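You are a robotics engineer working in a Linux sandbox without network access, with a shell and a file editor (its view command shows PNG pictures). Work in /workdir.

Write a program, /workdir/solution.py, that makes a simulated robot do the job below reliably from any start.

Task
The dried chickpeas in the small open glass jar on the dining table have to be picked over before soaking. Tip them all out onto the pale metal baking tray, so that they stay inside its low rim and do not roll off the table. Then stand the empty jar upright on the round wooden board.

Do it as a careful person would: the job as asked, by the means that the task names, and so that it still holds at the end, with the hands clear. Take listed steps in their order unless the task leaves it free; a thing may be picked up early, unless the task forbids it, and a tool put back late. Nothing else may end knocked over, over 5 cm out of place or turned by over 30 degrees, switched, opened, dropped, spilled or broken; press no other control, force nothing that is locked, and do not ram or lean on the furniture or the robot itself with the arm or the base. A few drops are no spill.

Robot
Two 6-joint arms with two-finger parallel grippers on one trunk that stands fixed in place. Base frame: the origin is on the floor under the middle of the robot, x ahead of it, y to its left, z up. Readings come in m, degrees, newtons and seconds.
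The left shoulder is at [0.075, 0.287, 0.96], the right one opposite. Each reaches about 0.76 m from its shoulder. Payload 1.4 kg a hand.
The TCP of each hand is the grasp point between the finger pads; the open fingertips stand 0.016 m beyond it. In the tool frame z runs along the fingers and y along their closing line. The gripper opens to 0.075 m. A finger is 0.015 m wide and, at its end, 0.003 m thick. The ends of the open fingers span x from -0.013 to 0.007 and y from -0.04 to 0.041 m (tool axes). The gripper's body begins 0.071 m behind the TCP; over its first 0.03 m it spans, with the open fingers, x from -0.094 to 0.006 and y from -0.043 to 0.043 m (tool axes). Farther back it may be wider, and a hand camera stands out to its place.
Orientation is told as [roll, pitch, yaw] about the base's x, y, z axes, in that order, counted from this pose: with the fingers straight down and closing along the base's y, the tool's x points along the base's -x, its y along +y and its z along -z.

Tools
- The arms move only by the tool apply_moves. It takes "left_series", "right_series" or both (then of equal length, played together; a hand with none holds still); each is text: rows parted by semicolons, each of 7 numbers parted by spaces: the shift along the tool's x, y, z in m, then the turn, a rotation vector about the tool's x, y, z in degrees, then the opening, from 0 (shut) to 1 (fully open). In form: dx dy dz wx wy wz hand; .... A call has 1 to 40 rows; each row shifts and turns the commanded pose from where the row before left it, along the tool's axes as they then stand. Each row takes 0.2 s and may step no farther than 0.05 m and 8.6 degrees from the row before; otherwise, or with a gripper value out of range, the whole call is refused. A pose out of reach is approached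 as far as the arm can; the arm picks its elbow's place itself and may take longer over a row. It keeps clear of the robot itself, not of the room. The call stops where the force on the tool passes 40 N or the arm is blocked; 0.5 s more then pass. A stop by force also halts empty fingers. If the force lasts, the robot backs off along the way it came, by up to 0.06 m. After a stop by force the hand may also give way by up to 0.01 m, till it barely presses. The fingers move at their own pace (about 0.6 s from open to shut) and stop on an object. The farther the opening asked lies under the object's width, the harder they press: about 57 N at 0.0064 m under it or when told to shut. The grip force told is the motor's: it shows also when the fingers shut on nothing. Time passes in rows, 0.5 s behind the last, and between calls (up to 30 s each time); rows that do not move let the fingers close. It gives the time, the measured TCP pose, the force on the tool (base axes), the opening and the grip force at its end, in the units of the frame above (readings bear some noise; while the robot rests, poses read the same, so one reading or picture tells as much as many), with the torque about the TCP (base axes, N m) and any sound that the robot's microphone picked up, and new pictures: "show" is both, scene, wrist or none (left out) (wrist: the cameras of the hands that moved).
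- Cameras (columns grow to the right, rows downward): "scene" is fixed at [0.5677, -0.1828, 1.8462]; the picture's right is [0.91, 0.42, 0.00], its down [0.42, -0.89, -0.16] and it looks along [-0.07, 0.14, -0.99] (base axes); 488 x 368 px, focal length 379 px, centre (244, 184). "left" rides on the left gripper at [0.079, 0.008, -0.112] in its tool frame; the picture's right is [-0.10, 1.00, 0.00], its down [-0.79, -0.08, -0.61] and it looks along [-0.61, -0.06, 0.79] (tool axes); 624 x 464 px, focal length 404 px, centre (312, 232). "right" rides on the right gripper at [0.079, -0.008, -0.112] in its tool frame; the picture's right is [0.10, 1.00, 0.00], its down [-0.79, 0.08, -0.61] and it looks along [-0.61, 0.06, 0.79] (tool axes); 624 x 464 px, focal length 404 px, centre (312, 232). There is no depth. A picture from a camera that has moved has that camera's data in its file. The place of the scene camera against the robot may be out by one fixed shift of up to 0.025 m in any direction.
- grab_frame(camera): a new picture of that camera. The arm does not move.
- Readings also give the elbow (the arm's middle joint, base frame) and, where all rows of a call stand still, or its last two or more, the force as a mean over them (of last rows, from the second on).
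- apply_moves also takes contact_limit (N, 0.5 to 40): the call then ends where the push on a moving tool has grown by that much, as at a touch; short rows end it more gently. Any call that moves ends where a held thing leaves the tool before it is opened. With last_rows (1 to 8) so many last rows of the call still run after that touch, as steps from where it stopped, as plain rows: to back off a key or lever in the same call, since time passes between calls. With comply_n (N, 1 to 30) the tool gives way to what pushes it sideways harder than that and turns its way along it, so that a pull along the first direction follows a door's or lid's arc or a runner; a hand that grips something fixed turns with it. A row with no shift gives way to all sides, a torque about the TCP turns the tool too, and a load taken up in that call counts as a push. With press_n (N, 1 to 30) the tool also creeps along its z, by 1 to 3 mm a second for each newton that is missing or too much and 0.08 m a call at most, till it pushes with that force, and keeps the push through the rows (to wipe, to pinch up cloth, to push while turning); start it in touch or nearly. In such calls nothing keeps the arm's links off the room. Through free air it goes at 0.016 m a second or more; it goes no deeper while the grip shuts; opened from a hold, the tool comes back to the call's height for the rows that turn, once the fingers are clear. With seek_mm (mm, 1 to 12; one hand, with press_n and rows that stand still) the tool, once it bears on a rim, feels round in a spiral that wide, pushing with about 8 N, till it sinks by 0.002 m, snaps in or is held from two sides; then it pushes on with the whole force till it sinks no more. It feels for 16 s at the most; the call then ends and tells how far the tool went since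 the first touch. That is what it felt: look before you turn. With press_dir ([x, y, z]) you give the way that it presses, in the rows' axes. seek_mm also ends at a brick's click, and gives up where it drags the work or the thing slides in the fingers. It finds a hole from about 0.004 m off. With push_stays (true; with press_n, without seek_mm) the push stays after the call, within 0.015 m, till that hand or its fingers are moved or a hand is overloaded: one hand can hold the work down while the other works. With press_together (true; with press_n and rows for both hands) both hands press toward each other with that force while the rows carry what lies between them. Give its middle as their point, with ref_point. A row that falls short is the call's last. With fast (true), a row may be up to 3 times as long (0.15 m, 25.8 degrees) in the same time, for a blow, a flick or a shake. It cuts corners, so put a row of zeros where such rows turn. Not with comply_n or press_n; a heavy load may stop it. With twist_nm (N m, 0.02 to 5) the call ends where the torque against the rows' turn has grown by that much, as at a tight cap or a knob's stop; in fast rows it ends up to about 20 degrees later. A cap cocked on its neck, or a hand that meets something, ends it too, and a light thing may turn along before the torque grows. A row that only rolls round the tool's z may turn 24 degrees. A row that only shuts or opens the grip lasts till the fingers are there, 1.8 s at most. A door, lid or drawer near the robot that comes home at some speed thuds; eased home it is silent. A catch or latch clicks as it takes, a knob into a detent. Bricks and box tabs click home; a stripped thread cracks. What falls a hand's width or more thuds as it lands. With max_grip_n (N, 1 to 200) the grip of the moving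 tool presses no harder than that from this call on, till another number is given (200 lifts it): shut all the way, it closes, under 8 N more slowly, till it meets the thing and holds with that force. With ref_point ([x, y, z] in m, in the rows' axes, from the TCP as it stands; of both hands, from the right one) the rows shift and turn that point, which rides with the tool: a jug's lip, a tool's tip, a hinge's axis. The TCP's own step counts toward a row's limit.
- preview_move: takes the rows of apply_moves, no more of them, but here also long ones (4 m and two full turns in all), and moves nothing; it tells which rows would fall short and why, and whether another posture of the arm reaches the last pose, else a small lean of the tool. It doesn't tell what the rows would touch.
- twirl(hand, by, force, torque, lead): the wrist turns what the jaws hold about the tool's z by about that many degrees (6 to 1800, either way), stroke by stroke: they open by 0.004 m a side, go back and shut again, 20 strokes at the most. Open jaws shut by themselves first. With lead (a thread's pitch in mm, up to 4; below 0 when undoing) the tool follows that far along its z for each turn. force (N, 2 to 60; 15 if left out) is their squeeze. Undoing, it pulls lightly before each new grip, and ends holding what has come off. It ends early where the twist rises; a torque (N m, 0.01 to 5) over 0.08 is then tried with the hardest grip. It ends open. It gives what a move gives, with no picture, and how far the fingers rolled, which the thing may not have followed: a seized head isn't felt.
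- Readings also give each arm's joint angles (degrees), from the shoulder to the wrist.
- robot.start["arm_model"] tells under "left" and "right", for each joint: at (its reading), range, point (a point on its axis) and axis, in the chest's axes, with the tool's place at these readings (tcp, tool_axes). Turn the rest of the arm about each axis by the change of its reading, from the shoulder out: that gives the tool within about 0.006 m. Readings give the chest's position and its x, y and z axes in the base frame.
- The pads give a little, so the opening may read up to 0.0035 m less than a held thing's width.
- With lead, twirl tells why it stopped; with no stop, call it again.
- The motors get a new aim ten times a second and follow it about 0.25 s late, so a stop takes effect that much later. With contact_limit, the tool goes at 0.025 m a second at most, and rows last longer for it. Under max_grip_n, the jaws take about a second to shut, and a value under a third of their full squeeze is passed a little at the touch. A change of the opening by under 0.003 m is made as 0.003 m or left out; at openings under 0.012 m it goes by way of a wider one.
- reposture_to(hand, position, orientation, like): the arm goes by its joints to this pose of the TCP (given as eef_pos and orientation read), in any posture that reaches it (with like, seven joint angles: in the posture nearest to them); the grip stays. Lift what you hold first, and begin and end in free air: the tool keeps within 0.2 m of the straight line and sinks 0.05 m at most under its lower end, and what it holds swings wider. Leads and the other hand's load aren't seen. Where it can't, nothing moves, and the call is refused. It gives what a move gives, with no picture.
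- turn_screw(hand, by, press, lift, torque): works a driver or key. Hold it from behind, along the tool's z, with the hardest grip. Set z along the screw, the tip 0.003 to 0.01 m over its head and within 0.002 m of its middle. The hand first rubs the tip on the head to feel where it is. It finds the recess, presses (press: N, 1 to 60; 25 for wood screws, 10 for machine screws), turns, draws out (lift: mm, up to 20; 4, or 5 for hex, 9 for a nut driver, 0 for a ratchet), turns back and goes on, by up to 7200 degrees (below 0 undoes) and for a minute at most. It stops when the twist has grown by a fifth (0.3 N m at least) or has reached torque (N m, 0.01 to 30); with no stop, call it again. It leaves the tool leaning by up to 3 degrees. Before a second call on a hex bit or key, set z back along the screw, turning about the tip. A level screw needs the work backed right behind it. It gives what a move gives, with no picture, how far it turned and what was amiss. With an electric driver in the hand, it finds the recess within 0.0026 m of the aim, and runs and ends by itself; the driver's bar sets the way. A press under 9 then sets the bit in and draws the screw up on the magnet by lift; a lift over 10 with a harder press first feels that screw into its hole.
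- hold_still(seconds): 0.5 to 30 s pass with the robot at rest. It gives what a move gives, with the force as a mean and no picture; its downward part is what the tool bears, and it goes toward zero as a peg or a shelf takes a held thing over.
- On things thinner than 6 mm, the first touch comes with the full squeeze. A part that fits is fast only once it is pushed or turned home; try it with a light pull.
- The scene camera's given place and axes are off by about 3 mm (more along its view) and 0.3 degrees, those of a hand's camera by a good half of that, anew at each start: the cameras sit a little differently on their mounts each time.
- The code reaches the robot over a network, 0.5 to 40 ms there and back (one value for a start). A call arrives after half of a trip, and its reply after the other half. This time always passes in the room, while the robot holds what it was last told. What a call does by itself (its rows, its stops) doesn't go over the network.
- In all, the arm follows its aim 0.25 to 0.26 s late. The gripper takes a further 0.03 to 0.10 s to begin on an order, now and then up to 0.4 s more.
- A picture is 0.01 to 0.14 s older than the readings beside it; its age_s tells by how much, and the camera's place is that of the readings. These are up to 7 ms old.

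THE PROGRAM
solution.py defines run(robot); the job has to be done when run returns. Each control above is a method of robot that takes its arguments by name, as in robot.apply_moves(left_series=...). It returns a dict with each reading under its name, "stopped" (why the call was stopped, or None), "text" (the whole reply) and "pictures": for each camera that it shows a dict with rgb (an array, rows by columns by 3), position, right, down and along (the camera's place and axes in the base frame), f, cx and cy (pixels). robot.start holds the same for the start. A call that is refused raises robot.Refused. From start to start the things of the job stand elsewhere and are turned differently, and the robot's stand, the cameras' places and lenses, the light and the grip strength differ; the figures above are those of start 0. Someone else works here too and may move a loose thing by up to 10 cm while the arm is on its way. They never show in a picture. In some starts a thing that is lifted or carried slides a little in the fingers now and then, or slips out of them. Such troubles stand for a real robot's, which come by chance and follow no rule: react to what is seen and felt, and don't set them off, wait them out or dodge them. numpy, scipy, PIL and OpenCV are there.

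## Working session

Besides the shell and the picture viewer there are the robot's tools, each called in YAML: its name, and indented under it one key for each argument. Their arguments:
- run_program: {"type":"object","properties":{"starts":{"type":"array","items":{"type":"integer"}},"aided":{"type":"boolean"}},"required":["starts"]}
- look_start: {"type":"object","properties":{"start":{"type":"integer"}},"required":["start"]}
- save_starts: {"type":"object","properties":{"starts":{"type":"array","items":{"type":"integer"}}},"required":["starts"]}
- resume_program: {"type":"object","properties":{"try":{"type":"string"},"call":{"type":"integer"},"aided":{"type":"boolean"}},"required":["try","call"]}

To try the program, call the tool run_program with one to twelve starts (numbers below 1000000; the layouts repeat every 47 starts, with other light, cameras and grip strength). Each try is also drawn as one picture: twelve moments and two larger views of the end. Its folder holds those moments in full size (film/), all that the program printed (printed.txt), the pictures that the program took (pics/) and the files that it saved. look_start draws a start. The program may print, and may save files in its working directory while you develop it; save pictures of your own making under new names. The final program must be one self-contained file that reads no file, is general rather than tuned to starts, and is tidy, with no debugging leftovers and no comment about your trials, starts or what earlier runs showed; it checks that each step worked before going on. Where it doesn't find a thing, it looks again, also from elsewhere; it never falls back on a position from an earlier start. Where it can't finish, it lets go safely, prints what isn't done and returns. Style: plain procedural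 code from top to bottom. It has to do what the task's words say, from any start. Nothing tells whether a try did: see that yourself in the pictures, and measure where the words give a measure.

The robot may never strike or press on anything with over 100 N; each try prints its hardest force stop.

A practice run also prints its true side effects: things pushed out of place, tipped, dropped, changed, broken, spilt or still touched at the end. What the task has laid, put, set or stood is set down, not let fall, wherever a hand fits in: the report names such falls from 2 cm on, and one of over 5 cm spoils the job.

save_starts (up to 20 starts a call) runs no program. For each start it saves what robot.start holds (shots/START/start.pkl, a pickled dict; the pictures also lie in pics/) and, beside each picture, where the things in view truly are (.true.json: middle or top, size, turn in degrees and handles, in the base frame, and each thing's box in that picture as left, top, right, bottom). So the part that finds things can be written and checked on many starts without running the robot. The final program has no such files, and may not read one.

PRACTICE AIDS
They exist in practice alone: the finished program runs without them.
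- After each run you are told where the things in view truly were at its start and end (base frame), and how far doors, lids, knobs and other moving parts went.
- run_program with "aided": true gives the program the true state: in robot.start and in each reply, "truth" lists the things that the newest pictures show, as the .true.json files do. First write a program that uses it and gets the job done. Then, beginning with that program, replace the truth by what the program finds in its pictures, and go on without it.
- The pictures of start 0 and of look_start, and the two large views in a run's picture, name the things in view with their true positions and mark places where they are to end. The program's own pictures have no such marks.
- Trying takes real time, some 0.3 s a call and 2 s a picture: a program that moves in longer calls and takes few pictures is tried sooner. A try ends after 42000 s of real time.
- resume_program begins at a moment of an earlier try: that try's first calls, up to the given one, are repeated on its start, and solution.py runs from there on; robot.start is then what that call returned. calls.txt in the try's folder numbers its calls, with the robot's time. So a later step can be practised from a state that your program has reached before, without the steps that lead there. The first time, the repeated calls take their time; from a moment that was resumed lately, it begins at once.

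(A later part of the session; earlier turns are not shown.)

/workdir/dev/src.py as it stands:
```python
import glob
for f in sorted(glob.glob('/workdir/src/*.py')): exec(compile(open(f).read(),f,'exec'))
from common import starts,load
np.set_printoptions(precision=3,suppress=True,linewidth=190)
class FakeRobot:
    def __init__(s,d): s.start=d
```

```bash
cd /workdir && sed -n 420,860p solution.py
```

```text
            lambda w: np.append(((pixels(w) - found) * normals).sum(1)[good], w[3:] / 0.07),
            v, loss="soft_l1", f_scale=0.7, x_scale=[0.001, 0.001, 0.001, 0.03, 0.03])
        v = fit.x
    support = (np.abs(fit.fun[:-2]) < max(1.0, 0.0005 * scale)).sum() / len(points)
    return {"centre": v[:3], "axis": unit(axis + v[3:] @ lean), "support": support}


def looks_into(picture, centre, axis):
    """Whether the camera sees this ring from above; edge-on, any dark line would pass for it."""
    return unit(picture["position"] - centre) @ axis > 0.15


def find_ring(picture, guess, axis, reach, depth, lean):
    """The jar's mouth within reach across the axis, depth along it and lean degrees from the guess, or None."""
    if not looks_into(picture, guess, axis):
        return None
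    dark = dark_lines(picture, np.linalg.norm(guess - picture["position"]))
    steps = np.arange(-reach - 0.04, reach + 0.04, 0.001)
    grid = np.stack(np.meshgrid(steps, steps), -1)
    seeds = []
    for rise in np.linspace(-depth, depth, 2 * int(depth / 0.005) + 1):
        points = guess + grid @ across(axis) + rise * axis
        pixels = project(picture, points)
        top = np.clip(resample(dark, pixels), 0, 0.45) * in_view(picture, pixels)
        score = (ring_mean(top, RING_RADIUS - 0.0013, RING_RADIUS + 0.0013, 0.001)
                 - 0.5 * ring_mean(top, RING_RADIUS - 0.007, RING_RADIUS - 0.003, 0.001)
                 - 0.5 * ring_mean(top, RING_RADIUS + 0.003, RING_RADIUS + 0.006, 0.001))
        score[np.linalg.norm(grid, axis=-1) > reach] = -1
        for _ in range(2):
            cell = np.unravel_index(score.argmax(), score.shape)
            seeds.append((score[cell], points[cell]))
            score[np.linalg.norm(grid - grid[cell], axis=-1) < 0.008] = -1
    seeds.sort(key=lambda seed: -seed[0])
    rings = [fit_ring(picture, dark, centre, axis) for _, centre in seeds[:5]]
    rings = [r for r in rings if r and r["support"] > 0.5 and looks_into(picture, r["centre"], r["axis"])
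             and r["axis"] @ axis > np.cos(np.radians(lean)) and abs((r["centre"] - guess) @ axis) < depth + 0.005
             and np.linalg.norm(np.cross(r["centre"] - guess, axis)) < reach + 0.005]
    return max(rings, key=lambda r: r["support"], default=None)


def shows_peas(picture, ring):
    """Whether a yellowish patch as large as a pea lies inside the jar's mouth."""
    green, blue, light = tints(cv2.GaussianBlur(picture["rgb"], (0, 0), 1.5))
    rim = np.rint(project(picture, circle(ring["centre"], ring["axis"], RING_RADIUS))).astype(np.int32)
    inside = cv2.fillConvexPoly(np.zeros(light.shape, np.uint8), rim, 1) > 0
    pea = inside & (blue < np.percentile(blue[inside], 75) - 0.35) & (green > blue) & (light > np.log(20))
    return cv2.erode(pea.astype(np.uint8), cv2.getStructuringElement(cv2.MORPH_ELLIPSE, (11, 11))).sum() > 20


def jar_wires():
    """Points on the lying jar's rims and sides, and each a little farther along its line; x is the axis."""
    angles = np.arange(0, 360, 7.5) + np.array([[0], [1]])
    hoops = [np.roll(radius * heading(part) + along * UP, 1, -1) for along, radius, part in
             ((-0.0445, 0.0355, angles), (0.0165, 0.0355, angles[:, :25:2]), (0.045, RING_RADIUS, angles))]
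    along = np.arange(-0.042, 0.016, 0.004)[:, None] + [[[0]], [[0.001]]]
    return np.concatenate(hoops + [along * [1, 0, 0] + [0, side, 0.008] for side in (-0.035, 0.035)], 1)


def find_lying(picture, centre, axis, reach):
    """The lying jar's pose near this one whose lines best follow the picture's edges: fit, middle and axis."""
    edges, wires, chance = edge_field(log_colours(picture), 0.02), jar_wires(), np.random.default_rng(0)
    first = np.append(centre, [np.arctan2(axis[1], axis[0]), -np.arcsin(axis[2])])
    moves = np.zeros((1, 5))
    for share in 0.7 ** np.arange(10):
        moves = (moves[:, None] + share * chance.normal(size=(len(moves), 6000 // len(moves), 5))).reshape(-1, 5)
        poses = first + moves * reach * [1, 1, 0.6, 5, 3.5]
        frames = Rotation.from_euler("ZY", poses[:, 3:]).as_matrix().swapaxes(1, 2)
        pixels, onward = (project(picture, poses[:, None, :3] + points @ frames) for points in wires)
        dx, dy = np.moveaxis(unit(onward - pixels), -1, 0)
        field = resample(cv2.GaussianBlur(edges, (0, 0), 1.2 + 5 * share), pixels)
        fit = ((field[..., 0] * (dy * dy - dx * dx) - field[..., 1] * 2 * dx * dy) * in_view(picture, pixels)).mean(1)
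        order = np.argsort(fit * (0.02 * (moves ** 2).sum(1) - 1))
        moves = moves[order[:60]]
    return fit[order[0]], poses[order[0], :3], frames[order[0], 0]


# ---------------------------------------------------------------- moving an arm

def measured_pose(arm):
    reading, hand = arm["shared"]["reading"], arm["hand"]
    axes = Rotation.from_euler("xyz", reading[hand + "_orientation"], degrees=True).as_matrix() @ aim(0, 90)
    return np.array(reading[hand + "_eef_pos"]), axes


def measured_joints(arm):
    return solve_joints(arm, *measured_pose(arm))[0]


def grip_width(arm):
    return arm["shared"]["reading"][arm["hand"] + "_gripper_width"]


def holds_jar(arm):
    return arm["opening"] == 0 and 0.045 < grip_width(arm) < 0.074


def make_arms(robot):
    shared = {"robot": robot, "reading": robot.start}
    arms = {}
    for hand in HANDS:
        arm = dict(arm_geometry(robot.start, hand), hand=hand, shared=shared, opening=1, lead=np.zeros(6), way_up=[])
        arm["command"] = measured_pose(arm)
        arms[hand] = arm
    return arms


def take_picture(arm, camera):
    return arm["shared"]["robot"].grab_frame(camera=camera)["pictures"][camera]


def send_rows(arm, rows):
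    series = "; ".join(" ".join("%.6f" % v for v in row) for row in rows)
    reading = arm["shared"]["robot"].apply_moves(**{arm["hand"] + "_series": series}, show="none")
    arm["shared"]["reading"] = reading
    if reading["stopped"] or "out of reach" in reading["text"]:
        arm["command"], arm["lead"] = measured_pose(arm), np.zeros(6)
        raise Trouble("the %s arm was stopped: %s" % (arm["hand"], reading["stopped"] or "out of reach"))


def work_fingers(arm, openings):
    """Go through these openings with the arm at rest."""
    arm["opening"] = openings[-1]
    send_rows(arm, [[0] * 6 + [opening] for opening in openings])


def play(arm, poses):
    """Command the tool through these poses, in at least one row each."""
    rows, ends = [], []
    tcp, axes = arm["command"]
    for next_tcp, next_axes in poses:
        shift, spin = next_tcp - tcp, Rotation.from_matrix(axes.T @ next_axes).as_rotvec()
        n = int(max(np.linalg.norm(shift) / 0.04, np.degrees(np.linalg.norm(spin)) / 8)) + 1
        for _ in range(n):
            rows.append([*axes.T @ shift / n, *np.degrees(spin) / n, arm["opening"]])
            tcp, axes = tcp + shift / n, axes @ turn(spin / n)
            ends.append((tcp, axes))
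    for i in range(0, len(rows), 40):
        send_rows(arm, rows[i:i + 40])
        arm["command"] = ends[i:i + 40][-1]


def drive(arm, path, lead=None):
    """Run through these joint angles. The soft joints trail, so the command runs ahead by a lead."""
    lead = arm["lead"] if lead is None else np.clip(lead, -4, 4)
    low, high = arm["range"].T + [[0.5], [-0.5]]
    low[2] = np.degrees(arm["bend"]) + 10
    leads = np.linspace(arm["lead"], lead, len(path) + 1)[1:]
    arm["lead"] = lead
    play(arm, [tool_pose(arm, np.clip(q + d, low, high)) for q, d in zip(path, leads)])


def intended_joints(arm):
    return solve_joints(arm, *arm["command"])[0] - arm["lead"]


def lag(arm):
    """The lead that would make up for how far the arm now trails."""
    return solve_joints(arm, *arm["command"])[0] - measured_joints(arm)


def mended_lead(arm):
    return 0.4 * arm["lead"] + 0.6 * lag(arm)


def slide(arm, tcp, axes, step=0.012, lead=None):
    """A short, straight move."""
    start, start_axes = tool_pose(arm, intended_joints(arm))
    spin = Rotation.from_matrix(start_axes.T @ axes).as_rotvec()
    n = int(max(np.linalg.norm(tcp - start) / step, np.degrees(np.linalg.norm(spin)) / 4)) + 1
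    share = np.arange(1, n + 1)[:, None] / n
    path, spare = solve_joints(arm, start + (tcp - start) * share, start_axes @ turn(spin * share))
    if spare[-1] < -4:
        raise Trouble("a pose is out of the %s arm's reach" % arm["hand"])
    drive(arm, path, lead)


def outer_points(arm, tcp, axes):
    """Points that enclose the hand, and the jar if it holds it."""
    points = [HAND_POINTS]
    if holds_jar(arm):
        points += [circle(arm["mouth"] + (along - JAR_HEIGHT / 2) * arm["jar_axis"], arm["jar_axis"], radius)[::6]
                   for along, radius in JAR_PROFILE]
    return tcp[..., None, :] + np.vstack(points) @ np.swapaxes(axes, -1, -2)


def lowest_point(arm, tcp, axes):
    return outer_points(arm, tcp, axes)[..., 2].min(-1)


def travel(arm, tcp, axes, step=6.0, lead=None):
    """A long move by the joints, kept from dipping under its ends or onto the robot's plate."""
    start, goal = intended_joints(arm), solve_joints(arm, within_reach(arm, tcp, axes), axes)[0]
    first, last = lowest_point(arm, *tool_pose(arm, start)), lowest_point(arm, tcp, axes)
    n = int(np.abs((goal - start) * [1.5, 1.5, 1, 1, 1, 1]).max() / step) + 1
    path = []
    for share in np.arange(1, n + 1) / n:
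        joints = start + (goal - start) * share
        p, r = tool_pose(arm, joints)
        points = hand_points(p, r)
        rise = first + (last - first) * share - lowest_point(arm, p, r)
        over_plate = points[points[:, 0] < PLATE_FRONT + 0.02, 2]
        if share < 1 and len(over_plate):
            rise = max(rise, PLATE_TOP + 0.02 - over_plate.min())
        level, spare = solve_joints(arm, within_reach(arm, p + rise * UP, r), r)
        path.append(level if spare > -3 else joints)
    drive(arm, path, lead)


def withdraw(arm, direction, distance):
    """Go straight this way, as far as the arm gets."""
    tcp, axes = tool_pose(arm, intended_joints(arm))
    for length in np.arange(distance, 0.003, -0.01):
        if solve_joints(arm, tcp + length * direction, axes)[1] > -3:
            slide(arm, tcp + length * direction, axes, step=0.016)
            return


def rise_to(arm, height):
    withdraw(arm, UP, height - lowest_point(arm, *measured_pose(arm)))


def park(arm):
    """Draw the empty hand back over its own shoulder, clear of the table and the other arm."""
    yaw = PARK_YAW[arm["hand"]]
    tcp = at_height(arm["base"], PLATE_TOP + 0.22) + 0.2 * heading(yaw)
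    if np.linalg.norm(measured_pose(arm)[0] - tcp) > 0.03:
        rise_to(arm, TABLE + JAR_HEIGHT + 0.05)
        travel(arm, tcp, aim(yaw, 55), step=7.5, lead=np.zeros(6))


# ---------------------------------------------------------------- choosing grips, places and the pour

def seat(pitch):
    """Where the mouth of the held jar is to lie, in tool axes."""
    level = np.cos(np.radians(pitch))
    return aim(0, pitch).T @ [-0.004 * level, 0, 0.055 if pitch < 0 else 0.0075 * abs(level) - 0.002]


def way_back(axes, pitch):
    """The direction from which the open hand comes, so that the jar stays in its camera's view."""
    if pitch > 90:
        return UP
    return axes @ turn([0, np.radians(max(35 - pitch / 2, 0)), 0]) @ [0, 0, -1]


def grip_axes(yaw, pitch, axis):
    """The tool axes of a grip on a jar with this axis, and the direction from which the hand comes."""
    level, leaning = aim(yaw, pitch), turn_onto(UP, axis)
    return leaning @ level, way_back(level, pitch) @ leaning.T


def best_grip(arm, foot, pitch, side=0, axis=UP):
    """The best yaw to hold a jar that stands or leans at foot (one or many), and its merit: usable above zero."""
    pitch = np.clip(pitch, *STANDING_PITCHES)
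    if pitch > 120:
        offsets = np.concatenate([s * np.arange(70, 141, 5) for s in ([side] if side else [1, -1])])
        liking, enough = np.where(offsets > 0, 1, 0.84), 15
    else:
        offsets = np.arange(-90, 91, 15)
        liking, enough = 1 / (1 + np.abs(offsets) / 120), 10
    out = foot[..., :2] - arm["base"]
    yaws = np.degrees(np.arctan2(out[..., 1], out[..., 0]))[..., None] + offsets
    axes, back = grip_axes(yaws, pitch, axis)
    tcp = foot[..., None, :] + JAR_HEIGHT * UP - axes @ seat(pitch)
    points = hand_points(tcp, axes)
    spare = np.min([solve_joints(arm, tcp + lift, axes)[1] - need for lift, need in
                    ((0, 6), (CARRY_HEIGHT * UP, 4), (HOVER * back, 0))], 0)
    spare = np.min([spare, 500 * (body_gap(arm, points) - 0.02), 5000 * (points[..., 2].min(-1) - TABLE - 0.015)], 0)
    merit = np.where(spare > 0, np.minimum(spare, enough) * liking, spare)
    return np.take_along_axis(yaws, merit.argmax(-1)[..., None], -1)[..., 0], merit.max(-1)


def failures(world, place, what):
    """How often this grip or guess has been tried in vain at this place (one or many)."""
    return sum(np.linalg.norm(place[..., :2] - xy, axis=-1) < 0.035 for xy, tried in world["failed"] if tried == what)


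def trust(world, place, grip):
    return 0.6 ** failures(world, place, grip)


def best_carry(arms, world, start, goals, liking, axis=UP):
    """The merit of carrying the jar from start (one or many) to any goal; the best hand, pitch and goal."""
    merits, ways = [], []
    for hand in HANDS:
        for pitch, quality in CARRY_PITCHES.items():
            at_goals = best_grip(arms[hand], goals, pitch)[1] * liking
            merit = np.minimum(best_grip(arms[hand], start, pitch, axis=axis)[1], at_goals.max())
            merits.append(np.where(merit > 0, merit * quality * trust(world, start, (hand, pitch)), merit))
            ways.append((hand, pitch, goals[at_goals.argmax()]))
    return np.max(merits, 0), ways[np.argmax([merit.max() for merit in merits])]


def foot_at(world, xy):
    return at_height(xy, floor_height(world, xy))


def lying_grip(centre, axis, pitch):
    """The pose in which the hand holds a lying jar (one or many) just as it would hold a standing one."""
    side = 1 if pitch < 90 else -1
    axes = aim(np.degrees(np.arctan2(side * axis[..., 1], side * axis[..., 0])),
               pitch + side * np.degrees(np.arccos(axis[..., 2])))
    return centre + JAR_HEIGHT / 2 * axis - axes @ seat(pitch), axes


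def lying_merit(arm, centre, axis, pitch):
    """The merit of this grip on a lying jar (one or many): usable above zero."""
    tcp, axes = lying_grip(centre, axis, pitch)
    return np.min([np.clip(solve_joints(arm, place, axes)[1] - need, None,
                           np.minimum(500 * (body_gap(arm, hand_points(place, axes)) - 0.015), 8))
                   for place, need in ((tcp, 5), (tcp + CARRY_HEIGHT * UP, 3), (centre - axes @ FIRST_LOOK, 0))], 0)


def best_lying_grip(arms, world, centre, axis, pitches):
    """The merit of taking up the lying jar (one or many) at any of these pitches; the best hand and pitch."""
    merits, grips, places = [], [], stations(arms, world)[0]
    for hand in HANDS:
        for pitch, quality in pitches.items():
            merit = lying_merit(arms[hand], centre, axis, pitch)
            merit = np.minimum(merit, best_grip(arms[hand], places, pitch)[1].max())
            merits.append(np.where(merit > 0, merit * quality * trust(world, centre, (hand, pitch)), merit))
            grips.append((hand, pitch))
    return np.max(merits, 0), grips[np.argmax([merit.max() for merit in merits])]


def board_places(world):
    """Places for the jar around the board's middle, and the liking for each."""
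    offsets = np.vstack([[0, 0]] + [r * heading(np.arange(0, 360, 30))[:, :2] for r in (0.02, 0.04)])
    return at_height(world["board"]["at"] + offsets, TABLE + BOARD_HEIGHT), 1 - 6 * np.linalg.norm(offsets, axis=1)


def stations(arms, world):
    """Bare places on the table from which the job can go on, and the liking for each.

    Table is taken to be only where the jar has stood, and between things that have stood on it."""
    grid = PLAN[::4, ::4].reshape(-1, 2)
    hull = ConvexHull(np.vstack(world["table"])).equations
    inside = np.append(0.035 - (grid @ hull[:, :2].T + hull[:, 2]).max(1), np.ones(len(world["stood"])))
    grid = np.vstack([grid] + world["stood"])
    room = np.min([inside, tray_gap(world, grid), board_gap(world, grid)], 0) - JAR_RADIUS
    places, room = at_height(grid[room > 0.008], TABLE), room[room > 0.008]
    if not len(places):
        raise Trouble("there is no bare place on the table")
    if world["emptied"]:
        onward = best_carry(arms, world, places, *board_places(world))[0]
    else:
        onward = best_grip(arms["right"], places, POUR_PITCH)[1] - POUR_MERIT
    if onward.max() <= 0:
        onward = np.full(len(places), 1.0)
    liking = ramp(onward, 0, 8) * ramp(room, 0, 0.05)
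    return places[liking > 0], liking[liking > 0] / liking.max()


def landing_spots(arm, world):
    """Spots for the peas, well inside the tray and at several distances from the arm, the best first."""
    grid = PLAN[::2, ::2].reshape(-1, 2)
    margin, reach = -tray_gap(world, grid), np.linalg.norm(grid - arm["base"], axis=1)
    score = (np.minimum(margin, 0.115) - 0.05 * np.linalg.norm(grid - world["tray"]["at"], axis=1)
             - 0.5 * np.maximum(reach - 0.62, 0) - 0.3 * np.maximum(0.54 - reach, 0))
    best = [np.argmax(np.where(np.abs(reach - r) < 0.01, score, -1)) for r in np.arange(0.42, 0.75, 0.02)]
    return [grid[i] for i in sorted(best, key=lambda i: -score[i]) if margin[i] > 0.04]


def pour_poses(arm, spot, tilt):
    """All poses in reach that tilt the jar so far, with its lip as low over the spot as is safe."""
    flow, lean = (a.ravel() for a in np.meshgrid(np.arange(-180, 180, 5.0), np.arange(-180, 180, 5.0)))
    jar = Rotation.from_euler("ZYZ", np.stack([flow, tilt + 0 * flow, -lean], 1), degrees=True).as_matrix()
    held = np.vstack([across(arm["jar_axis"]), arm["jar_axis"]])
    out = spot - arm["base"]
    short = max(np.linalg.norm(out) - 0.58, 0) * ramp(tilt, 100, 40)
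    lip = at_height(spot - short * unit(out), 0) + heading(flow) * np.interp(tilt, [60, 110], [0.03, -0.045])
    axes = jar @ held
    tcp = lip - np.einsum("nij,nj->ni", jar, NECK_RADIUS * heading(lean) + held @ arm["mouth"])
    points = outer_points(arm, tcp, axes)
    height = TABLE + CARRY_HEIGHT - points[..., 2].min(1)
    joints, spare = solve_joints(arm, tcp + height[:, None] * UP, axes)
    usable = (spare > 4) & (body_gap(arm, points + height[:, None, None] * UP) > 0.02)
    return joints[usable], height[usable] - TABLE


def chain_poses(arm, spot, tilts):
    """Joint angles for each tilt: the smoothest chain of poses that keeps the peas' fall short, or None."""
    layers, links, cost = [intended_joints(arm)[None]], [], np.zeros(1)
    for tilt in tilts:
        joints, fall = pour_poses(arm, spot, tilt)
        if not len(joints):
            return None
        steps = cdist(joints, layers[-1], "sqeuclidean") / 1e3 + cost
        links.append(steps.argmin(1))
        layers.append(joints)
        cost = steps.min(1) + fall * (100 if 85 < tilt < 150 else 20)
    i, path = cost.argmin(), []
    for joints, link in zip(layers[::-1], links[::-1]):
        path.insert(0, joints[i])
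        i = link[i]
    return np.array(path) if np.abs(np.diff(path, axis=0)).max() < 28 else None


def spreading_swings(arm, world, spot):
    """How far the arm's first joint may swing to either side with the peas still landing well inside the rim."""
    out = spot - arm["base"]
    angles = np.linspace(-SPREAD, SPREAD, 21) / np.linalg.norm(out)
    margins = np.array([-tray_gap(world, arm["base"] + flat_turn(angle) @ out) for angle in angles])
    return np.degrees(angles[margins >= min(0.07, margins.max())][[0, -1]]) * arm["sign"][0]


def plan_pour(arm, world):
    """The spot, the tilts and their joint angles; where the arm falls short, first or last tilts are left out."""
    spots = landing_spots(arm, world)
    for spot, tilts in [(spots[0], TILTS)] + [(s, t) for t in (TILTS[3:], TILTS[5:], TILTS[5:-1]) for s in spots]:
        path = chain_poses(arm, spot, tilts)
        if path is not None:
            return spot, tilts, path
    raise Trouble("the tray is out of the arm's reach")


# ---------------------------------------------------------------- finding the things

def locate(world, kind, pictures):
    """Find the tray or the board anew in the best of these pictures; gives how far it has moved."""
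    finds = filter(None, (find_flat_thing(picture, world, kind) for picture in pictures))
    found = max(finds, key=lambda find: find["score"], default=None)
    if not found:
        return 0
    before, world[kind] = world.get(kind, found), found
    world["table"].append(found["at"] + outline(kind)[0] @ flat_turn(found["yaw"]).T)
    return np.linalg.norm(found["at"] - before["at"]) + abs(np.sin(found["yaw"] - before["yaw"])) * TRAY_HALF[0]


def look_around(arms):
    """Pictures of the table from the hand cameras, held high and turned several ways."""
    pictures = []
    for hand, arm in arms.items():
        for yaw in LOOK_YAWS[hand]:
            for pitch, height in LOOK_PITCHES.items():
                travel(arm, at_height(arm["base"], height) + 0.2 * heading(yaw), aim(yaw, pitch))
                pictures.append(take_picture(arm, hand))
        park(arm)
    return pictures
```

```bash
cd /workdir && sed -n 860,1400p solution.py
```

```text
def guess_jar(picture, world):
    """Take the likeliest place and axis of the jar; a guess counts for less each time it has been tried in vain.

    From above a lying jar looks nearly square, so each new try takes its axis to run across the one before."""
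    peas = [] if world["emptied"] else pea_guesses(picture, world)
    last = world["last_seen"]
    if last is None:
        last = peas[0] if peas else (world["tray"]["at"] + world["board"]["at"]) / 2
    places = [xy for xy in peas if np.linalg.norm(xy - last) < 0.16] + [last] + peas
    places += list(last + 0.1 * heading(np.arange(0, 360, 60))[:, :2])
    guesses = changed_guesses(picture, world["earlier"], last) if world["earlier"] else []
    guesses += [(xy, UP) for xy in places]
    tries = np.array([failures(world, xy, stands(axis)) for xy, axis in guesses])
    best = np.argmin((1 + tries) * (1 + 0.9 * np.arange(len(guesses))))
    xy, axis = guesses[best]
    world["failed"].append((xy, stands(axis)))
    world.update(jar=xy, axis=turn(UP * np.pi / 2 * tries[best]) @ axis, seen=False)


def survey(arms, world):
    """With the arms out of the way, find the tray, the board and, if its place is in doubt, the jar."""
    for arm in arms.values():
        park(arm)
    world["picture"] = take_picture(arms["right"], "scene")
    for kind in ("board", "tray"):
        locate(world, kind, [world["picture"]])
        if kind not in world:
            locate(world, kind, look_around(arms))
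        if kind not in world:
            raise Trouble("the %s is not to be seen" % kind)
    if world["jar"] is None:
        guess_jar(world["picture"], world)


def stands(axis):
    return bool(axis[2] > 0.5)


def leans(axis):
    return bool(axis[2] < 0.99)


def jar_seen(world, xy, axis=UP):
    world.update(jar=xy, last_seen=xy, axis=axis, seen=True)


def jar_lost(world, xy):
    world.update(jar=None, last_seen=xy)


# ---------------------------------------------------------------- taking the jar and setting it down

def lean_of(sight):
    """The hand leans against its readings; the standing jar shows by how much."""
    return turn_onto(sight["axis"], unit(sight["up"]))


def sight_mouth(arm, sight, reach, lean=14):
    """Look for the standing jar's mouth near where it was sighted; gives its place and its axis, or None."""
    tcp = measured_pose(arm)[0]
    guess = tcp + lean_of(sight) @ (sight["mouth"] - tcp)
    ring = find_ring(take_picture(arm, arm["hand"]), guess, unit(sight["up"]), reach, 0.025, lean)
    return ring and (ring["centre"] - tcp, ring["axis"])


def look_for_leaning(arm, world, mouth):
    """A jar that has come down on the edge of the tray or the board leans there; note it if it is seen so."""
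    if min(abs(tray_gap(world, mouth[:2])), abs(board_gap(world, mouth[:2]))) > 0.08:
        return
    picture = take_picture(arm, arm["hand"])
    rings = (find_ring(picture, mouth, unit(UP + 0.4 * way), 0.06, 0.025, 20) for way in heading(np.arange(0, 360, 60)))
    ring = max(filter(None, rings), key=lambda r: r["support"], default=None)
    if ring and ring["support"] > 0.7:
        jar_seen(world, ring["centre"][:2], ring["axis"])
        raise Trouble("the jar leans on a rim")


def track_jar(arm, world, sight, reach):
    """Take a new sight of the jar from above it; it has to stand about where the grip was planned for."""
    seen = sight_mouth(arm, sight, reach)
    if not seen:
        look_for_leaning(arm, world, sight["mouth"])
        world["jar"] = None
        raise Trouble("the jar is not where it was expected")
    sight["up"] = sight["up"] + seen[1]
    sight["mouth"] = measured_pose(arm)[0] + lean_of(sight).T @ seen[0]
    jar_seen(world, sight["mouth"][:2], sight["axis"])
    if np.linalg.norm(world["jar"] - sight["planned"]) > 0.045:
        raise Trouble("the jar stands elsewhere")


def hover_over(arm, world, pitch):
    """Look at the standing jar from above it; gives the grip's tool axes, the hand's way back and the sight."""
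    foot, axis = foot_at(world, world["jar"]), world["axis"]
    axes, back = grip_axes(best_grip(arm, foot, pitch, axis=axis)[0], pitch, axis)
    sight = {"mouth": foot + JAR_HEIGHT * UP, "axis": axis, "up": 0.3 * axis, "planned": foot[:2]}
    travel(arm, sight["mouth"] - axes @ seat(pitch) + HOVER * back, axes)
    track_jar(arm, world, sight, 0.12)
    return axes, back, sight


def close_in(arm, world, pitch):
    """Bring the open fingers around the jar's neck, guided by the hand camera."""
    axes, back, sight = hover_over(arm, world, pitch)
    grasp = -axes @ seat(pitch)
    for _ in range(4):
        slide(arm, sight["mouth"] + grasp + NEAR * back, lean_of(sight) @ axes, 0.01, mended_lead(arm))
        track_jar(arm, world, sight, 0.06)
        aside = np.linalg.norm(np.cross(sight["mouth"] + grasp - measured_pose(arm)[0], back))
        if aside < 0.003:
            break
    if aside > 0.007:
        raise Trouble("the hand does not come to rest over the jar")

    for _ in range(4):
        slide(arm, sight["mouth"] + grasp, lean_of(sight) @ axes, 0.008, mended_lead(arm))
        tcp, seen = measured_pose(arm)[0], sight_mouth(arm, sight, 0.025, 30)
        if seen:
            mouth = tcp + lean_of(sight).T @ seen[0]
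            if np.linalg.norm(mouth[:2] - world["jar"]) > 0.011 or seen[1] @ unit(sight["up"]) < np.cos(0.2):
                raise Trouble("the jar gives way to the fingers")
            sight["mouth"] = mouth
        miss = np.linalg.norm((sight["mouth"] + grasp - tcp) * [1, 1, 1.5])
        if miss < 0.004:
            break
    if miss > 0.014:
        raise Trouble("the fingers do not get down around the jar's neck")
    arm.update(pitch=pitch, mouth=seat(pitch), jar_axis=axes.T @ sight["axis"], skew=axes.T @ lean_of(sight) @ axes)


def close_in_lying(arm, world, pitch):
    """Bring the open fingers down around the neck of the lying jar, guided by the hand camera."""
    centre, axis = foot_at(world, world["jar"]) + JAR_RADIUS * UP, world["axis"]
    axes = lying_grip(centre, axis, pitch)[1]
    travel(arm, centre - axes @ FIRST_LOOK, axes)
    picture = take_picture(arm, arm["hand"])
    fit, centre, axis = max((find_lying(picture, centre, way, 0.02) for way in (axis, -axis)), key=lambda f: f[0])
    if fit < 0.47:
        world["jar"] = None
        raise Trouble("no jar lies where it was expected")
    as_planned = axis @ world["axis"] > 0
    jar_seen(world, centre[:2], unit(axis * [1, 1, 0]))
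    if not as_planned:
        raise Trouble("the jar lies the other way round")

    for height in (0.07, 0.04, 0.035):
        tcp, axes = lying_grip(centre, axis, pitch)
        slide(arm, within_reach(arm, tcp + height * UP, axes), axes, 0.01, mended_lead(arm))
        _, centre, axis = find_lying(take_picture(arm, arm["hand"]), centre, axis, 0.005)
    tcp, axes = lying_grip(centre, axis, pitch)
    for height in (0.005, 0):
        slide(arm, tcp + height * UP, axes, 0.01, mended_lead(arm))
    if np.linalg.norm(measured_pose(arm)[0] - tcp) > 0.012:
        jar_lost(world, centre[:2])
        raise Trouble("the fingers do not get down around the jar's neck")
    arm.update(pitch=pitch, mouth=seat(pitch), jar_axis=axes.T @ axis, skew=np.eye(3))


def check_hold(arm):
    """Make sure that the jar is still in the fingers, and measure how it sits in them."""
    if not holds_jar(arm):
        raise Trouble("the jar is not in the fingers")
    picture = take_picture(arm, arm["hand"])
    tcp, axes = measured_pose(arm)
    ring = find_ring(picture, tcp + axes @ arm["mouth"], axes @ arm["jar_axis"], 0.012, 0.015, 40)
    if ring:
        arm["mouth"] = axes.T @ (ring["centre"] - tcp)
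        arm["jar_axis"] = unit(axes.T @ ring["axis"] * [1, 0, 1])
    return picture, ring


def grip_neck(arm, world):
    """Seat the nearly shut fingers on the jar's shoulder, or they would ride up off the short neck; then shut them.

    The robot takes a brush on both sides for a hold and stops where that ends, which does no harm here."""
    with suppress(Trouble):
        work_fingers(arm, [0.94, 0.88, 0.83, 0.78])
    with suppress(Trouble):
        withdraw(arm, -world["axis"], 0.007)
    with suppress(Trouble):
        work_fingers(arm, [0.73, 0])
    work_fingers(arm, [0])


def pick_up(arm, world, pitch):
    """Grip the jar's neck and lift the jar a little."""
    world["failed"].append((world["jar"], (arm["hand"], pitch)))
    if stands(world["axis"]):
        close_in(arm, world, pitch)
    else:
        close_in_lying(arm, world, pitch)
    world["placed"] = False
    grip_neck(arm, world)
    if not 0.05 < grip_width(arm) < (0.074 if pitch < 0 else 0.06):
        let_go(arm)
        jar_lost(world, world["jar"])
        raise Trouble("the fingers missed the jar's neck")
    if stands(world["axis"]):
        world["earlier"].append(world["picture"])
        world["stood"].append(world["jar"])
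        world["table"].append(world["jar"] + JAR_RADIUS * heading(np.arange(0, 360, 30))[:, :2])
    world["failed"] = []
    axes = tool_pose(arm, intended_joints(arm))[1]
    lifted = within_reach(arm, measured_pose(arm)[0] + CARRY_HEIGHT * UP, axes)
    slide(arm, lifted, axes)
    slide(arm, lifted, axes, lead=lag(arm))
    check_hold(arm)


def let_go(arm):
    work_fingers(arm, [0.74, 0.8, 0.9, 1, 1])
    withdraw(arm, way_back(arm["command"][1], arm["pitch"]), HOVER)


def wrist_side(arm):
    return -np.sign(intended_joints(arm)[5] * arm["sign"][2])


def carry_over(arm, foot):
    """Bring the jar, upright and low, over this place; gives the pose in which it would stand there."""
    slid = 90 + np.degrees(np.arctan2(arm["jar_axis"][0], -arm["jar_axis"][2])) - arm["pitch"]
    pitch = np.clip(arm["pitch"] + np.sign(slid) * np.clip(abs(slid) - 3, 0, 25), *STANDING_PITCHES)
    axes = aim(best_grip(arm, foot, pitch, wrist_side(arm))[0], pitch) @ arm["skew"]
    tcp = foot + JAR_HEIGHT * UP - axes @ arm["mouth"]
    travel(arm, tcp + CARRY_HEIGHT * UP, axes, step=4)
    return tcp, axes


def touch_down(arm, tcp, axes):
    """Lower the jar toward this pose, or beyond it, till the arm stops following."""
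    slide(arm, tcp + 0.018 * UP, axes, step=0.008, lead=lag(arm))
    reached = [measured_pose(arm)[0][2]]
    for height in np.arange(0.012, -0.05, -0.006):
        slide(arm, tcp + height * UP, axes, step=0.004)
        reached.append(measured_pose(arm)[0][2])
        if len(reached) > 2 and reached[-3] - reached[-1] < 0.0025:
            break
    slide(arm, tcp + (height + 0.006) * UP, axes)
    if not holds_jar(arm):
        raise Trouble("the jar is not in the fingers")


def set_down(arm, world, foot):
    """Stand the jar on this place, let go, and see that it stands."""
    check_hold(arm)
    touch_down(arm, *carry_over(arm, foot))
    tcp, axes = measured_pose(arm)
    sight = {"mouth": tcp + axes @ arm["mouth"], "axis": UP, "up": axes @ arm["jar_axis"] + UP}
    jar_lost(world, sight["mouth"][:2])
    let_go(arm)
    seen = sight_mouth(arm, sight, 0.05)
    if seen:
        sight["up"] = seen[1]
        jar_seen(world, (measured_pose(arm)[0] + lean_of(sight).T @ seen[0])[:2])


def lay_down(arms, arm, world):
    """Lay the jar that is held by its body on a bare place, so that a hand can get at its neck."""
    places, liking = stations(arms, world)
    centres, ways = np.broadcast_arrays(places[:, None] + JAR_RADIUS * UP, heading(np.arange(0, 360, 15)))
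    onward = best_lying_grip(arms, world, centres, ways, RIGHTING_PITCHES)[0]
    merit = np.min([lying_merit(arm, centres, ways, arm["pitch"]), np.roll(onward, 1, 1), np.roll(onward, -1, 1)], 0)
    best = np.unravel_index(np.argmax(np.where(merit > 0, merit * liking[:, None], merit)), merit.shape)
    tcp, axes = lying_grip(centres[best], ways[best], arm["pitch"])
    travel(arm, tcp + CARRY_HEIGHT * UP, axes, step=4)
    touch_down(arm, tcp, axes)
    jar_seen(world, centres[best][:2], ways[best])
    let_go(arm)


def put_aside(arms, arm, world):
    """Put the held jar on a bare place from which the job can go on."""
    if arm["pitch"] < 0:
        lay_down(arms, arm, world)
        return
    places, liking = stations(arms, world)
    merit = best_grip(arm, places, arm["pitch"], wrist_side(arm))[1]
    foot = places[np.argmax(np.where(merit > 0, np.minimum(merit, 8) * liking, merit))]
    carry_over(arm, foot)
    set_down(arm, world, foot)


def move_jar(arms, world):
    """Carry the jar to a bare place from which the job can go on."""
    start = foot_at(world, world["jar"])
    merit, (hand, pitch, foot) = best_carry(arms, world, start, *stations(arms, world), world["axis"])
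    if merit < -3:
        world["jar"] = None
        raise Trouble("the jar is out of reach")
    pick_up(arms[hand], world, pitch)
    carry_over(arms[hand], foot)
    set_down(arms[hand], world, foot)


def stand_up(arms, world):
    """Take up a jar that has fallen over and put it on a bare place, upright if the grip allows."""
    centre = foot_at(world, world["jar"]) + JAR_RADIUS * UP
    merit, (hand, pitch) = best_lying_grip(arms, world, centre, world["axis"], RIGHTING_PITCHES | TURNING_PITCHES)
    if merit < -5:
        world["jar"] = None
        raise Trouble("the fallen jar is out of reach")
    pick_up(arms[hand], world, pitch)
    put_aside(arms, arms[hand], world)


# ---------------------------------------------------------------- the steps of the job

def follow_tilts(arm, path, rows, swings=(0,)):
    for i, joints in enumerate(path):
        goal = joints + [swings[i % len(swings)], 0, 0, 0, 0, 0]
        drive(arm, np.linspace(intended_joints(arm), goal, rows + 1)[1:], mended_lead(arm))
        if not holds_jar(arm):
            raise Trouble("the jar is not in the fingers")
        arm["way_up"].insert(0, joints)


def turn_upright(arm):
    """Take the tilted jar back the way it came, a little higher."""
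    poses = [tool_pose(arm, joints) for joints in arm["way_up"]]
    arm["way_up"] = []
    if poses:
        drive(arm, [solve_joints(arm, tcp + 0.01 * UP, axes)[0] for tcp, axes in poses])


def check_seat(arm, world):
    """A jar that has slid to the fingertips is better gripped anew before it is tipped."""
    if (seat(POUR_PITCH) - arm["mouth"]) @ arm["jar_axis"] > 0.009 and world["regrips"] < 2:
        world["regrips"] += 1
        raise Trouble("the jar has slid to the fingertips")


def pour(arm, world):
    """Tip the held jar slowly over the tray till its mouth shows no more peas; tells whether it did.

    The jar swings from side to side meanwhile, so that the peas do not heap up higher than the rim.
    If peas stay behind, the last tilts are planned anew for the way the jar now sits in the fingers."""
    for _ in range(3):
        check_seat(arm, world)
        spot, tilts, path = plan_pour(arm, world)
        travel(arm, *tool_pose(arm, path[0]), step=4)
        if locate(world, "tray", [take_picture(arm, "scene")]) < 0.015:
            break
    check_hold(arm)
    check_seat(arm, world)
    arm["way_up"] = [path[0]]
    follow_tilts(arm, path[tilts < 90][1::2], 4)
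    follow_tilts(arm, path[tilts > 90], 7, spreading_swings(arm, world, spot))
    for _ in range(3):
        work_fingers(arm, [0] * 4)
        picture, ring = check_hold(arm)
        if ring and not shows_peas(picture, ring):
            return True
        steeper = chain_poses(arm, spot, tilts[-3:])
        follow_tilts(arm, path[-3:] if steeper is None else steeper, 4)
    return False


def empty_jar(arms, world):
    arm, start = arms["right"], foot_at(world, world["jar"])
    merit = best_grip(arm, start, POUR_PITCH)[1] * trust(world, start, ("right", POUR_PITCH))
    if merit < POUR_MERIT or leans(world["axis"]):
        move_jar(arms, world)
        return
    pick_up(arm, world, POUR_PITCH)
    world["seen_empty"] = pour(arm, world)
    world["pours"] += 1
    world["emptied"] = world["seen_empty"] or world["pours"] == 3
    turn_upright(arm)
    check_hold(arm)
    put_aside(arms, arm, world)


def is_placed(world):
    return world["placed"] and not leans(world["axis"]) and board_gap(world, world["jar"]) < -2 * JAR_RADIUS


def stand_on_board(arms, world):
    """Carry the jar to the board, or a step toward it; if it is there but was not seen standing, look at it."""
    start = foot_at(world, world["jar"])
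    merit, (hand, pitch, foot) = best_carry(arms, world, start, *board_places(world), world["axis"])
    if is_placed(world):
        hover_over(arms[hand], world, pitch)
        return
    detour, (_, _, station) = best_carry(arms, world, start, *stations(arms, world), world["axis"])
    if merit <= 0 or (merit < min(CARRY_MERIT, detour / 1.5) and np.linalg.norm(station - start) > 0.04):
        move_jar(arms, world)
        return
    arm = arms[hand]
    pick_up(arm, world, pitch)
    carry_over(arm, foot)
    if locate(world, "board", [take_picture(arm, "scene")]) > 0.02:
        places, liking = board_places(world)
        merit = best_grip(arm, places, pitch)[1] * liking
        if merit.max() <= 0:
            raise Trouble("the board has been moved out of this grip's reach")
        foot = places[merit.argmax()]
    set_down(arm, world, foot)
    world["placed"] = True


def free_hands(arms, world):
    """Set down a jar that is still held, and open a hand that has lost it."""
    for arm in arms.values():
        if holds_jar(arm):
            turn_upright(arm)
            rise_to(arm, TABLE + CARRY_HEIGHT)
            put_aside(arms, arm, world)
        elif arm["opening"] == 0:
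            jar_lost(world, measured_pose(arm)[0][:2])
            arm["way_up"] = []
            rise_to(arm, TABLE + JAR_HEIGHT + 0.03)
            work_fingers(arm, [1])


def run(robot):
    arms = make_arms(robot)
    world = {"jar": None, "axis": UP, "seen": False, "last_seen": None, "earlier": [], "stood": [], "table": [],
             "failed": [], "regrips": 0, "pours": 0, "seen_empty": False, "emptied": False, "placed": False}
    for _ in range(ROUNDS):
        try:
            free_hands(arms, world)
            survey(arms, world)
            if is_placed(world) and world["seen"]:
                print("Done: the chickpeas lie on the tray and the empty jar stands on the board."
                      if world["seen_empty"] and peas_on_tray(world["picture"], world)
                      else "Not done: the jar stands on the board, but not all chickpeas are known to be on the tray.")
                return
            if not stands(world["axis"]):
                stand_up(arms, world)
            elif world["emptied"]:
                stand_on_board(arms, world)
            else:
                empty_jar(arms, world)
        except (Trouble, robot.Refused) as trouble:
            print("Taking the job up again:", trouble)
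    try:
        free_hands(arms, world)
        for arm in arms.values():
            park(arm)
    except (Trouble, robot.Refused) as trouble:
        print("The hands could not be cleared:", trouble)
    print("Not done:", "the jar is not known to stand on the board." if world["emptied"]
          else "the jar has not been emptied onto the tray, nor stood on the board.")
```

run_program:
  starts: [612,613,614,615,616,617,618,619,620,621,622,623]

```text
start 612: the program ran to its end; ended at 159 s after 121 calls; force stops 0; side effects: none; picture: runs/048_start612/film.png
truly, at the start (base frame, m): jelly jar middle [0.283, 0.061, 0.8], turned 63.0 degrees; baking tray middle [0.672, -0.078, 0.764], turned 45.0 degrees; round serving board middle [0.438, 0.269, 0.763], turned 45.0 degrees; wicker flower vase middle [0.436, 0.654, 0.919], turned 45.0 degrees
truly, at the end (base frame, m): jelly jar middle [0.449, 0.277, 0.816], turned 98.0 degrees; baking tray middle [0.672, -0.078, 0.764], turned 45.0 degrees; round serving board middle [0.438, 0.269, 0.763], turned 45.0 degrees; wicker flower vase middle [0.436, 0.654, 0.919], turned 45.0 degrees
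Taking the job up again: the jar has slid to the fingertips
Done: the chickpeas lie on the tray and the empty jar stands on the board.

start 613: the program ran to its end; ended at 121 s after 89 calls; force stops 0; side effects: none; picture: runs/048_start613/film.png
truly, at the start (base frame, m): jelly jar middle [0.372, -0.043, 0.8], turned -115.0 degrees; baking tray middle [0.636, -0.113, 0.764], turned 45.0 degrees; round serving board middle [0.403, 0.233, 0.763], turned 45.0 degrees
truly, at the end (base frame, m): jelly jar middle [0.417, 0.219, 0.816], turned -80.0 degrees; baking tray middle [0.636, -0.113, 0.764], turned 45.0 degrees; round serving board middle [0.403, 0.233, 0.763], turned 45.0 degrees; wicker flower vase middle [0.4, 0.618, 0.919], turned 45.0 degrees
Done: the chickpeas lie on the tray and the empty jar stands on the board.

start 614: the program ran to its end; ended at 123 s after 99 calls; force stops 0; side effects: none; picture: runs/048_start614/film.png
truly, at the start (base frame, m): jelly jar middle [0.368, 0.033, 0.8], turned 111.0 degrees; baking tray middle [0.707, -0.113, 0.764], turned 45.0 degrees; round serving board middle [0.474, 0.233, 0.763], turned 45.0 degrees; far table leaf middle [0.378, 0.435, 0.72], slid to 0.0 (shut 0.0, open 0.3)
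truly, at the end (base frame, m): jelly jar middle [0.482, 0.222, 0.816], turned 135.0 degrees; baking tray middle [0.707, -0.113, 0.764], turned 45.0 degrees; round serving board middle [0.474, 0.233, 0.763], turned 45.0 degrees; wicker flower vase middle [0.471, 0.618, 0.919], turned 45.0 degrees
truly, parts that move: far table leaf slides from 0 (shut) to 300 (open) mm: 0 at the start, 0 to 0 on the way, 0 at the end
Done: the chickpeas lie on the tray and the empty jar stands on the board.

start 615: the program ran to its end; ended at 146 s after 110 calls; force stops 0; side effects: none; picture: runs/048_start615/film.png
truly, at the start (base frame, m): jelly jar middle [0.371, -0.035, 0.8], turned -27.0 degrees; baking tray middle [0.672, -0.148, 0.764], turned 45.0 degrees; round serving board middle [0.438, 0.198, 0.763], turned 45.0 degrees
truly, at the end (base frame, m): jelly jar middle [0.455, 0.178, 0.816], turned -12.0 degrees; baking tray middle [0.672, -0.148, 0.764], turned 45.0 degrees; round serving board middle [0.438, 0.198, 0.763], turned 45.0 degrees; wicker flower vase middle [0.435, 0.583, 0.919], turned 45.0 degrees
Taking the job up again: the left arm was stopped: stopped in row 4 (left hand): the held thing left the tool; the commanded pose is now the measured one
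Done: the chickpeas lie on the tray and the empty jar stands on the board.

start 616: the program ran to its end; ended at 119 s after 89 calls; force stops 0; side effects: none; picture: runs/048_start616/film.png
truly, at the start (base frame, m): jelly jar middle [0.359, 0.034, 0.8], turned -176.0 degrees; baking tray middle [0.707, -0.113, 0.764], turned 45.0 degrees; round serving board middle [0.474, 0.233, 0.763], turned 45.0 degrees; far table leaf middle [0.378, 0.435, 0.72], slid to 0.0 (shut 0.0, open 0.3)
truly, at the end (base frame, m): jelly jar middle [0.472, 0.245, 0.816], turned -148.0 degrees; baking tray middle [0.707, -0.113, 0.764], turned 45.0 degrees; round serving board middle [0.474, 0.233, 0.763], turned 45.0 degrees; wicker flower vase middle [0.471, 0.618, 0.919], turned 45.0 degrees
truly, parts that move: far table leaf slides from 0 (shut) to 300 (open) mm: 0 at the start, 0 to 0 on the way, 0 at the end
Done: the chickpeas lie on the tray and the empty jar stands on the board.

start 617: the program ran to its end; ended at 129 s after 88 calls; force stops 0; side effects: none; picture: runs/048_start617/film.png
truly, at the start (base frame, m): jelly jar middle [0.407, 0.014, 0.8], turned 101.0 degrees; baking tray middle [0.742, -0.078, 0.764], turned 45.0 degrees; round serving board middle [0.509, 0.269, 0.763], turned 45.0 degrees
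truly, at the end (base frame, m): jelly jar middle [0.517, 0.272, 0.816], turned 135.0 degrees; baking tray middle [0.742, -0.078, 0.764], turned 45.0 degrees; round serving board middle [0.509, 0.269, 0.763], turned 45.0 degrees; wicker flower vase middle [0.506, 0.653, 0.919], turned 45.0 degrees
truly, parts that move: far table leaf slides from 0 (shut) to 300 (open) mm: 0 at the start, 0 to 0 on the way, 0 at the end
Done: the chickpeas lie on the tray and the empty jar stands on the board.

start 618: the program ran to its end; ended at 142 s after 98 calls; force stops 0; side effects: none; picture: runs/048_start618/film.png
truly, at the start (base frame, m): jelly jar middle [0.443, -0.059, 0.8], turned 79.0 degrees; baking tray middle [0.707, -0.113, 0.764], turned 45.0 degrees; round serving board middle [0.474, 0.233, 0.763], turned 45.0 degrees
truly, at the end (base frame, m): jelly jar middle [0.487, 0.226, 0.816], turned 92.0 degrees; baking tray middle [0.707, -0.113, 0.764], turned 45.0 degrees; round serving board middle [0.474, 0.233, 0.763], turned 45.0 degrees; wicker flower vase middle [0.471, 0.618, 0.919], turned 45.0 degrees
Taking the job up again: the jar is not where it was expected
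Done: the chickpeas lie on the tray and the empty jar stands on the board.

start 619: the program ran to its end; ended at 157 s after 104 calls; force stops 0; side effects: none; picture: runs/048_start619/film.png
truly, at the start (base frame, m): jelly jar middle [0.391, -0.101, 0.8], turned -156.0 degrees; baking tray middle [0.672, -0.149, 0.764], turned 45.0 degrees; round serving board middle [0.438, 0.198, 0.763], turned 45.0 degrees
truly, at the end (base frame, m): jelly jar middle [0.42, 0.192, 0.816], turned -118.0 degrees; baking tray middle [0.672, -0.149, 0.764], turned 45.0 degrees; round serving board middle [0.438, 0.198, 0.763], turned 45.0 degrees; wicker flower vase middle [0.436, 0.583, 0.919], turned 45.0 degrees
Taking the job up again: the right arm was stopped: stopped in row 5 (right hand): the held thing left the tool; the commanded pose is now the measured one
Taking the job up again: the right arm was stopped: stopped in row 1 (right hand): the held thing left the tool; the commanded pose is now the measured one
Done: the chickpeas lie on the tray and the empty jar stands on the board.

start 620: the program ran to its end; ended at 132 s after 95 calls; force stops 0; side effects: none; picture: runs/048_start620/film.png
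truly, at the start (base frame, m): jelly jar middle [0.324, 0.055, 0.8], turned -144.0 degrees; baking tray middle [0.707, -0.113, 0.764], turned 45.0 degrees; round serving board middle [0.474, 0.233, 0.763], turned 45.0 degrees; far table leaf middle [0.378, 0.435, 0.72], slid to 0.0 (shut 0.0, open 0.3)
truly, at the end (base frame, m): jelly jar middle [0.486, 0.232, 0.816], turned -146.0 degrees; baking tray middle [0.707, -0.113, 0.764], turned 45.0 degrees; round serving board middle [0.474, 0.233, 0.763], turned 45.0 degrees; wicker flower vase middle [0.471, 0.618, 0.919], turned 45.0 degrees
truly, parts that move: far table leaf slides from 0 (shut) to 300 (open) mm: 0 at the start, 0 to 0 on the way, 0 at the end
Taking the job up again: the jar stands elsewhere
Done: the chickpeas lie on the tray and the empty jar stands on the board.

start 621: the program ran to its end; ended at 139 s after 99 calls; force stops 0; side effects: none; picture: runs/048_start621/film.png
truly, at the start (base frame, m): jelly jar middle [0.484, -0.07, 0.8], turned -56.0 degrees; baking tray middle [0.778, -0.113, 0.764], turned 45.0 degrees; round serving board middle [0.441, 0.183, 0.763], turned -132.0 degrees
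truly, at the end (base frame, m): jelly jar middle [0.443, 0.167, 0.816], turned -32.0 degrees; baking tray middle [0.778, -0.113, 0.764], turned 45.0 degrees; round serving board middle [0.441, 0.183, 0.763], turned -132.0 degrees; wicker flower vase middle [0.542, 0.618, 0.919], turned 45.0 degrees
truly, parts that move: far table leaf slides from 0 (shut) to 300 (open) mm: 0 at the start, 0 to 0 on the way, 0 at the end
Taking the job up again: the jar stands elsewhere
Done: the chickpeas lie on the tray and the empty jar stands on the board.

start 622: the program ran to its end; ended at 132 s after 95 calls; force stops 0; side effects: none; picture: runs/048_start622/film.png
truly, at the start (base frame, m): jelly jar middle [0.379, 0.025, 0.8], turned 37.0 degrees; baking tray middle [0.707, -0.113, 0.764], turned 45.0 degrees; round serving board middle [0.474, 0.233, 0.763], turned 45.0 degrees; far table leaf middle [0.378, 0.435, 0.72], slid to 0.0 (shut 0.0, open 0.3)
truly, at the end (base frame, m): jelly jar middle [0.486, 0.223, 0.816], turned 63.0 degrees; baking tray middle [0.706, -0.112, 0.764], turned 45.0 degrees; round serving board middle [0.474, 0.233, 0.763], turned 45.0 degrees; wicker flower vase middle [0.471, 0.618, 0.919], turned 45.0 degrees
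truly, parts that move: far table leaf slides from 0 (shut) to 300 (open) mm: 0 at the start, 0 to 0 on the way, 0 at the end
Taking the job up again: the jar is not where it was expected
Done: the chickpeas lie on the tray and the empty jar stands on the board.

start 623: the program ran to its end; ended at 130 s after 94 calls; force stops 0; side effects: none; picture: runs/048_start623/film.png
truly, at the start (base frame, m): jelly jar middle [0.514, 0.03, 0.8], turned -41.0 degrees; baking tray middle [0.672, -0.078, 0.764], turned 45.0 degrees; round serving board middle [0.438, 0.269, 0.763], turned 45.0 degrees; far table leaf middle [0.343, 0.47, 0.72], slid to 0.0 (shut 0.0, open 0.3)
truly, at the end (base frame, m): jelly jar middle [0.438, 0.28, 0.816], turned -6.0 degrees; baking tray middle [0.672, -0.078, 0.764], turned 45.0 degrees; round serving board middle [0.438, 0.269, 0.763], turned 45.0 degrees; wicker flower vase middle [0.436, 0.654, 0.919], turned 45.0 degrees
truly, parts that move: far table leaf slides from 0 (shut) to 300 (open) mm: 0 at the start, 0 to 0 on the way, 0 at the end; near table leaf slides from 0 (shut) to 300 (open) mm: 0 at the start, 0 to 0 on the way, 0 at the end
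Done: the chickpeas lie on the tray and the empty jar stands on the board.
```

```bash
cd /workdir && cat dev/verify.py && cd dev && python3 verify.py ../pics/v048.png ../runs/048_* && ls ../runs/048_start619 ../runs/048_start619/film
```

```text
# per run: tray plan view, whole last scene picture, and the last hand picture of the jar (cropped)
from src import *
from ends import pic
import sys,glob,re,os
from PIL import Image,ImageDraw
runs=sys.argv[2:]; cols=3; cw,ch=620,250
W=Image.new('RGB',(cols*cw,-(-len(runs)//cols)*ch))
for i,r in enumerate(runs):
    X,Y=i%cols*cw,i//cols*ch
    p=pic(sorted(glob.glob(r+'/pics/*_scene.png'))[-1]); t=find_flat_thing(p,{},'tray')
    g=np.stack(np.meshgrid(np.arange(-175,175),np.arange(-125,125)),-1)*.0015*[1,-1]
    im=Image.fromarray(cv2.remap(p['rgb'],*np.moveaxis(project(p,at_height(g@flat_turn(t['yaw']).T+t['at'],TABLE+.006)).astype(np.float32),-1,0),cv2.INTER_CUBIC)); d=ImageDraw.Draw(im)
    d.text((3,3),r.split('/')[-1],fill=(0,0,255)); W.paste(im,(X,Y))
    h=sorted(glob.glob(r+'/pics/*_left.png')+glob.glob(r+'/pics/*_right.png'))[-1]
    W.paste(Image.open(h).convert('RGB').crop((200,0,425,210)).resize((268,250)),(X+350,Y))
W.save(sys.argv[1])
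../runs/048_start619:
calls.txt
film
film.png
pics
printed.txt
solution.py

../runs/048_start619/film:
00_0s.png
01_7s.png
02_25s.png
03_38s.png
04_53s.png
05_69s.png
06_81s.png
07_103s.png
08_121s.png
09_130s.png
10_150s.png
11_157s.png
```

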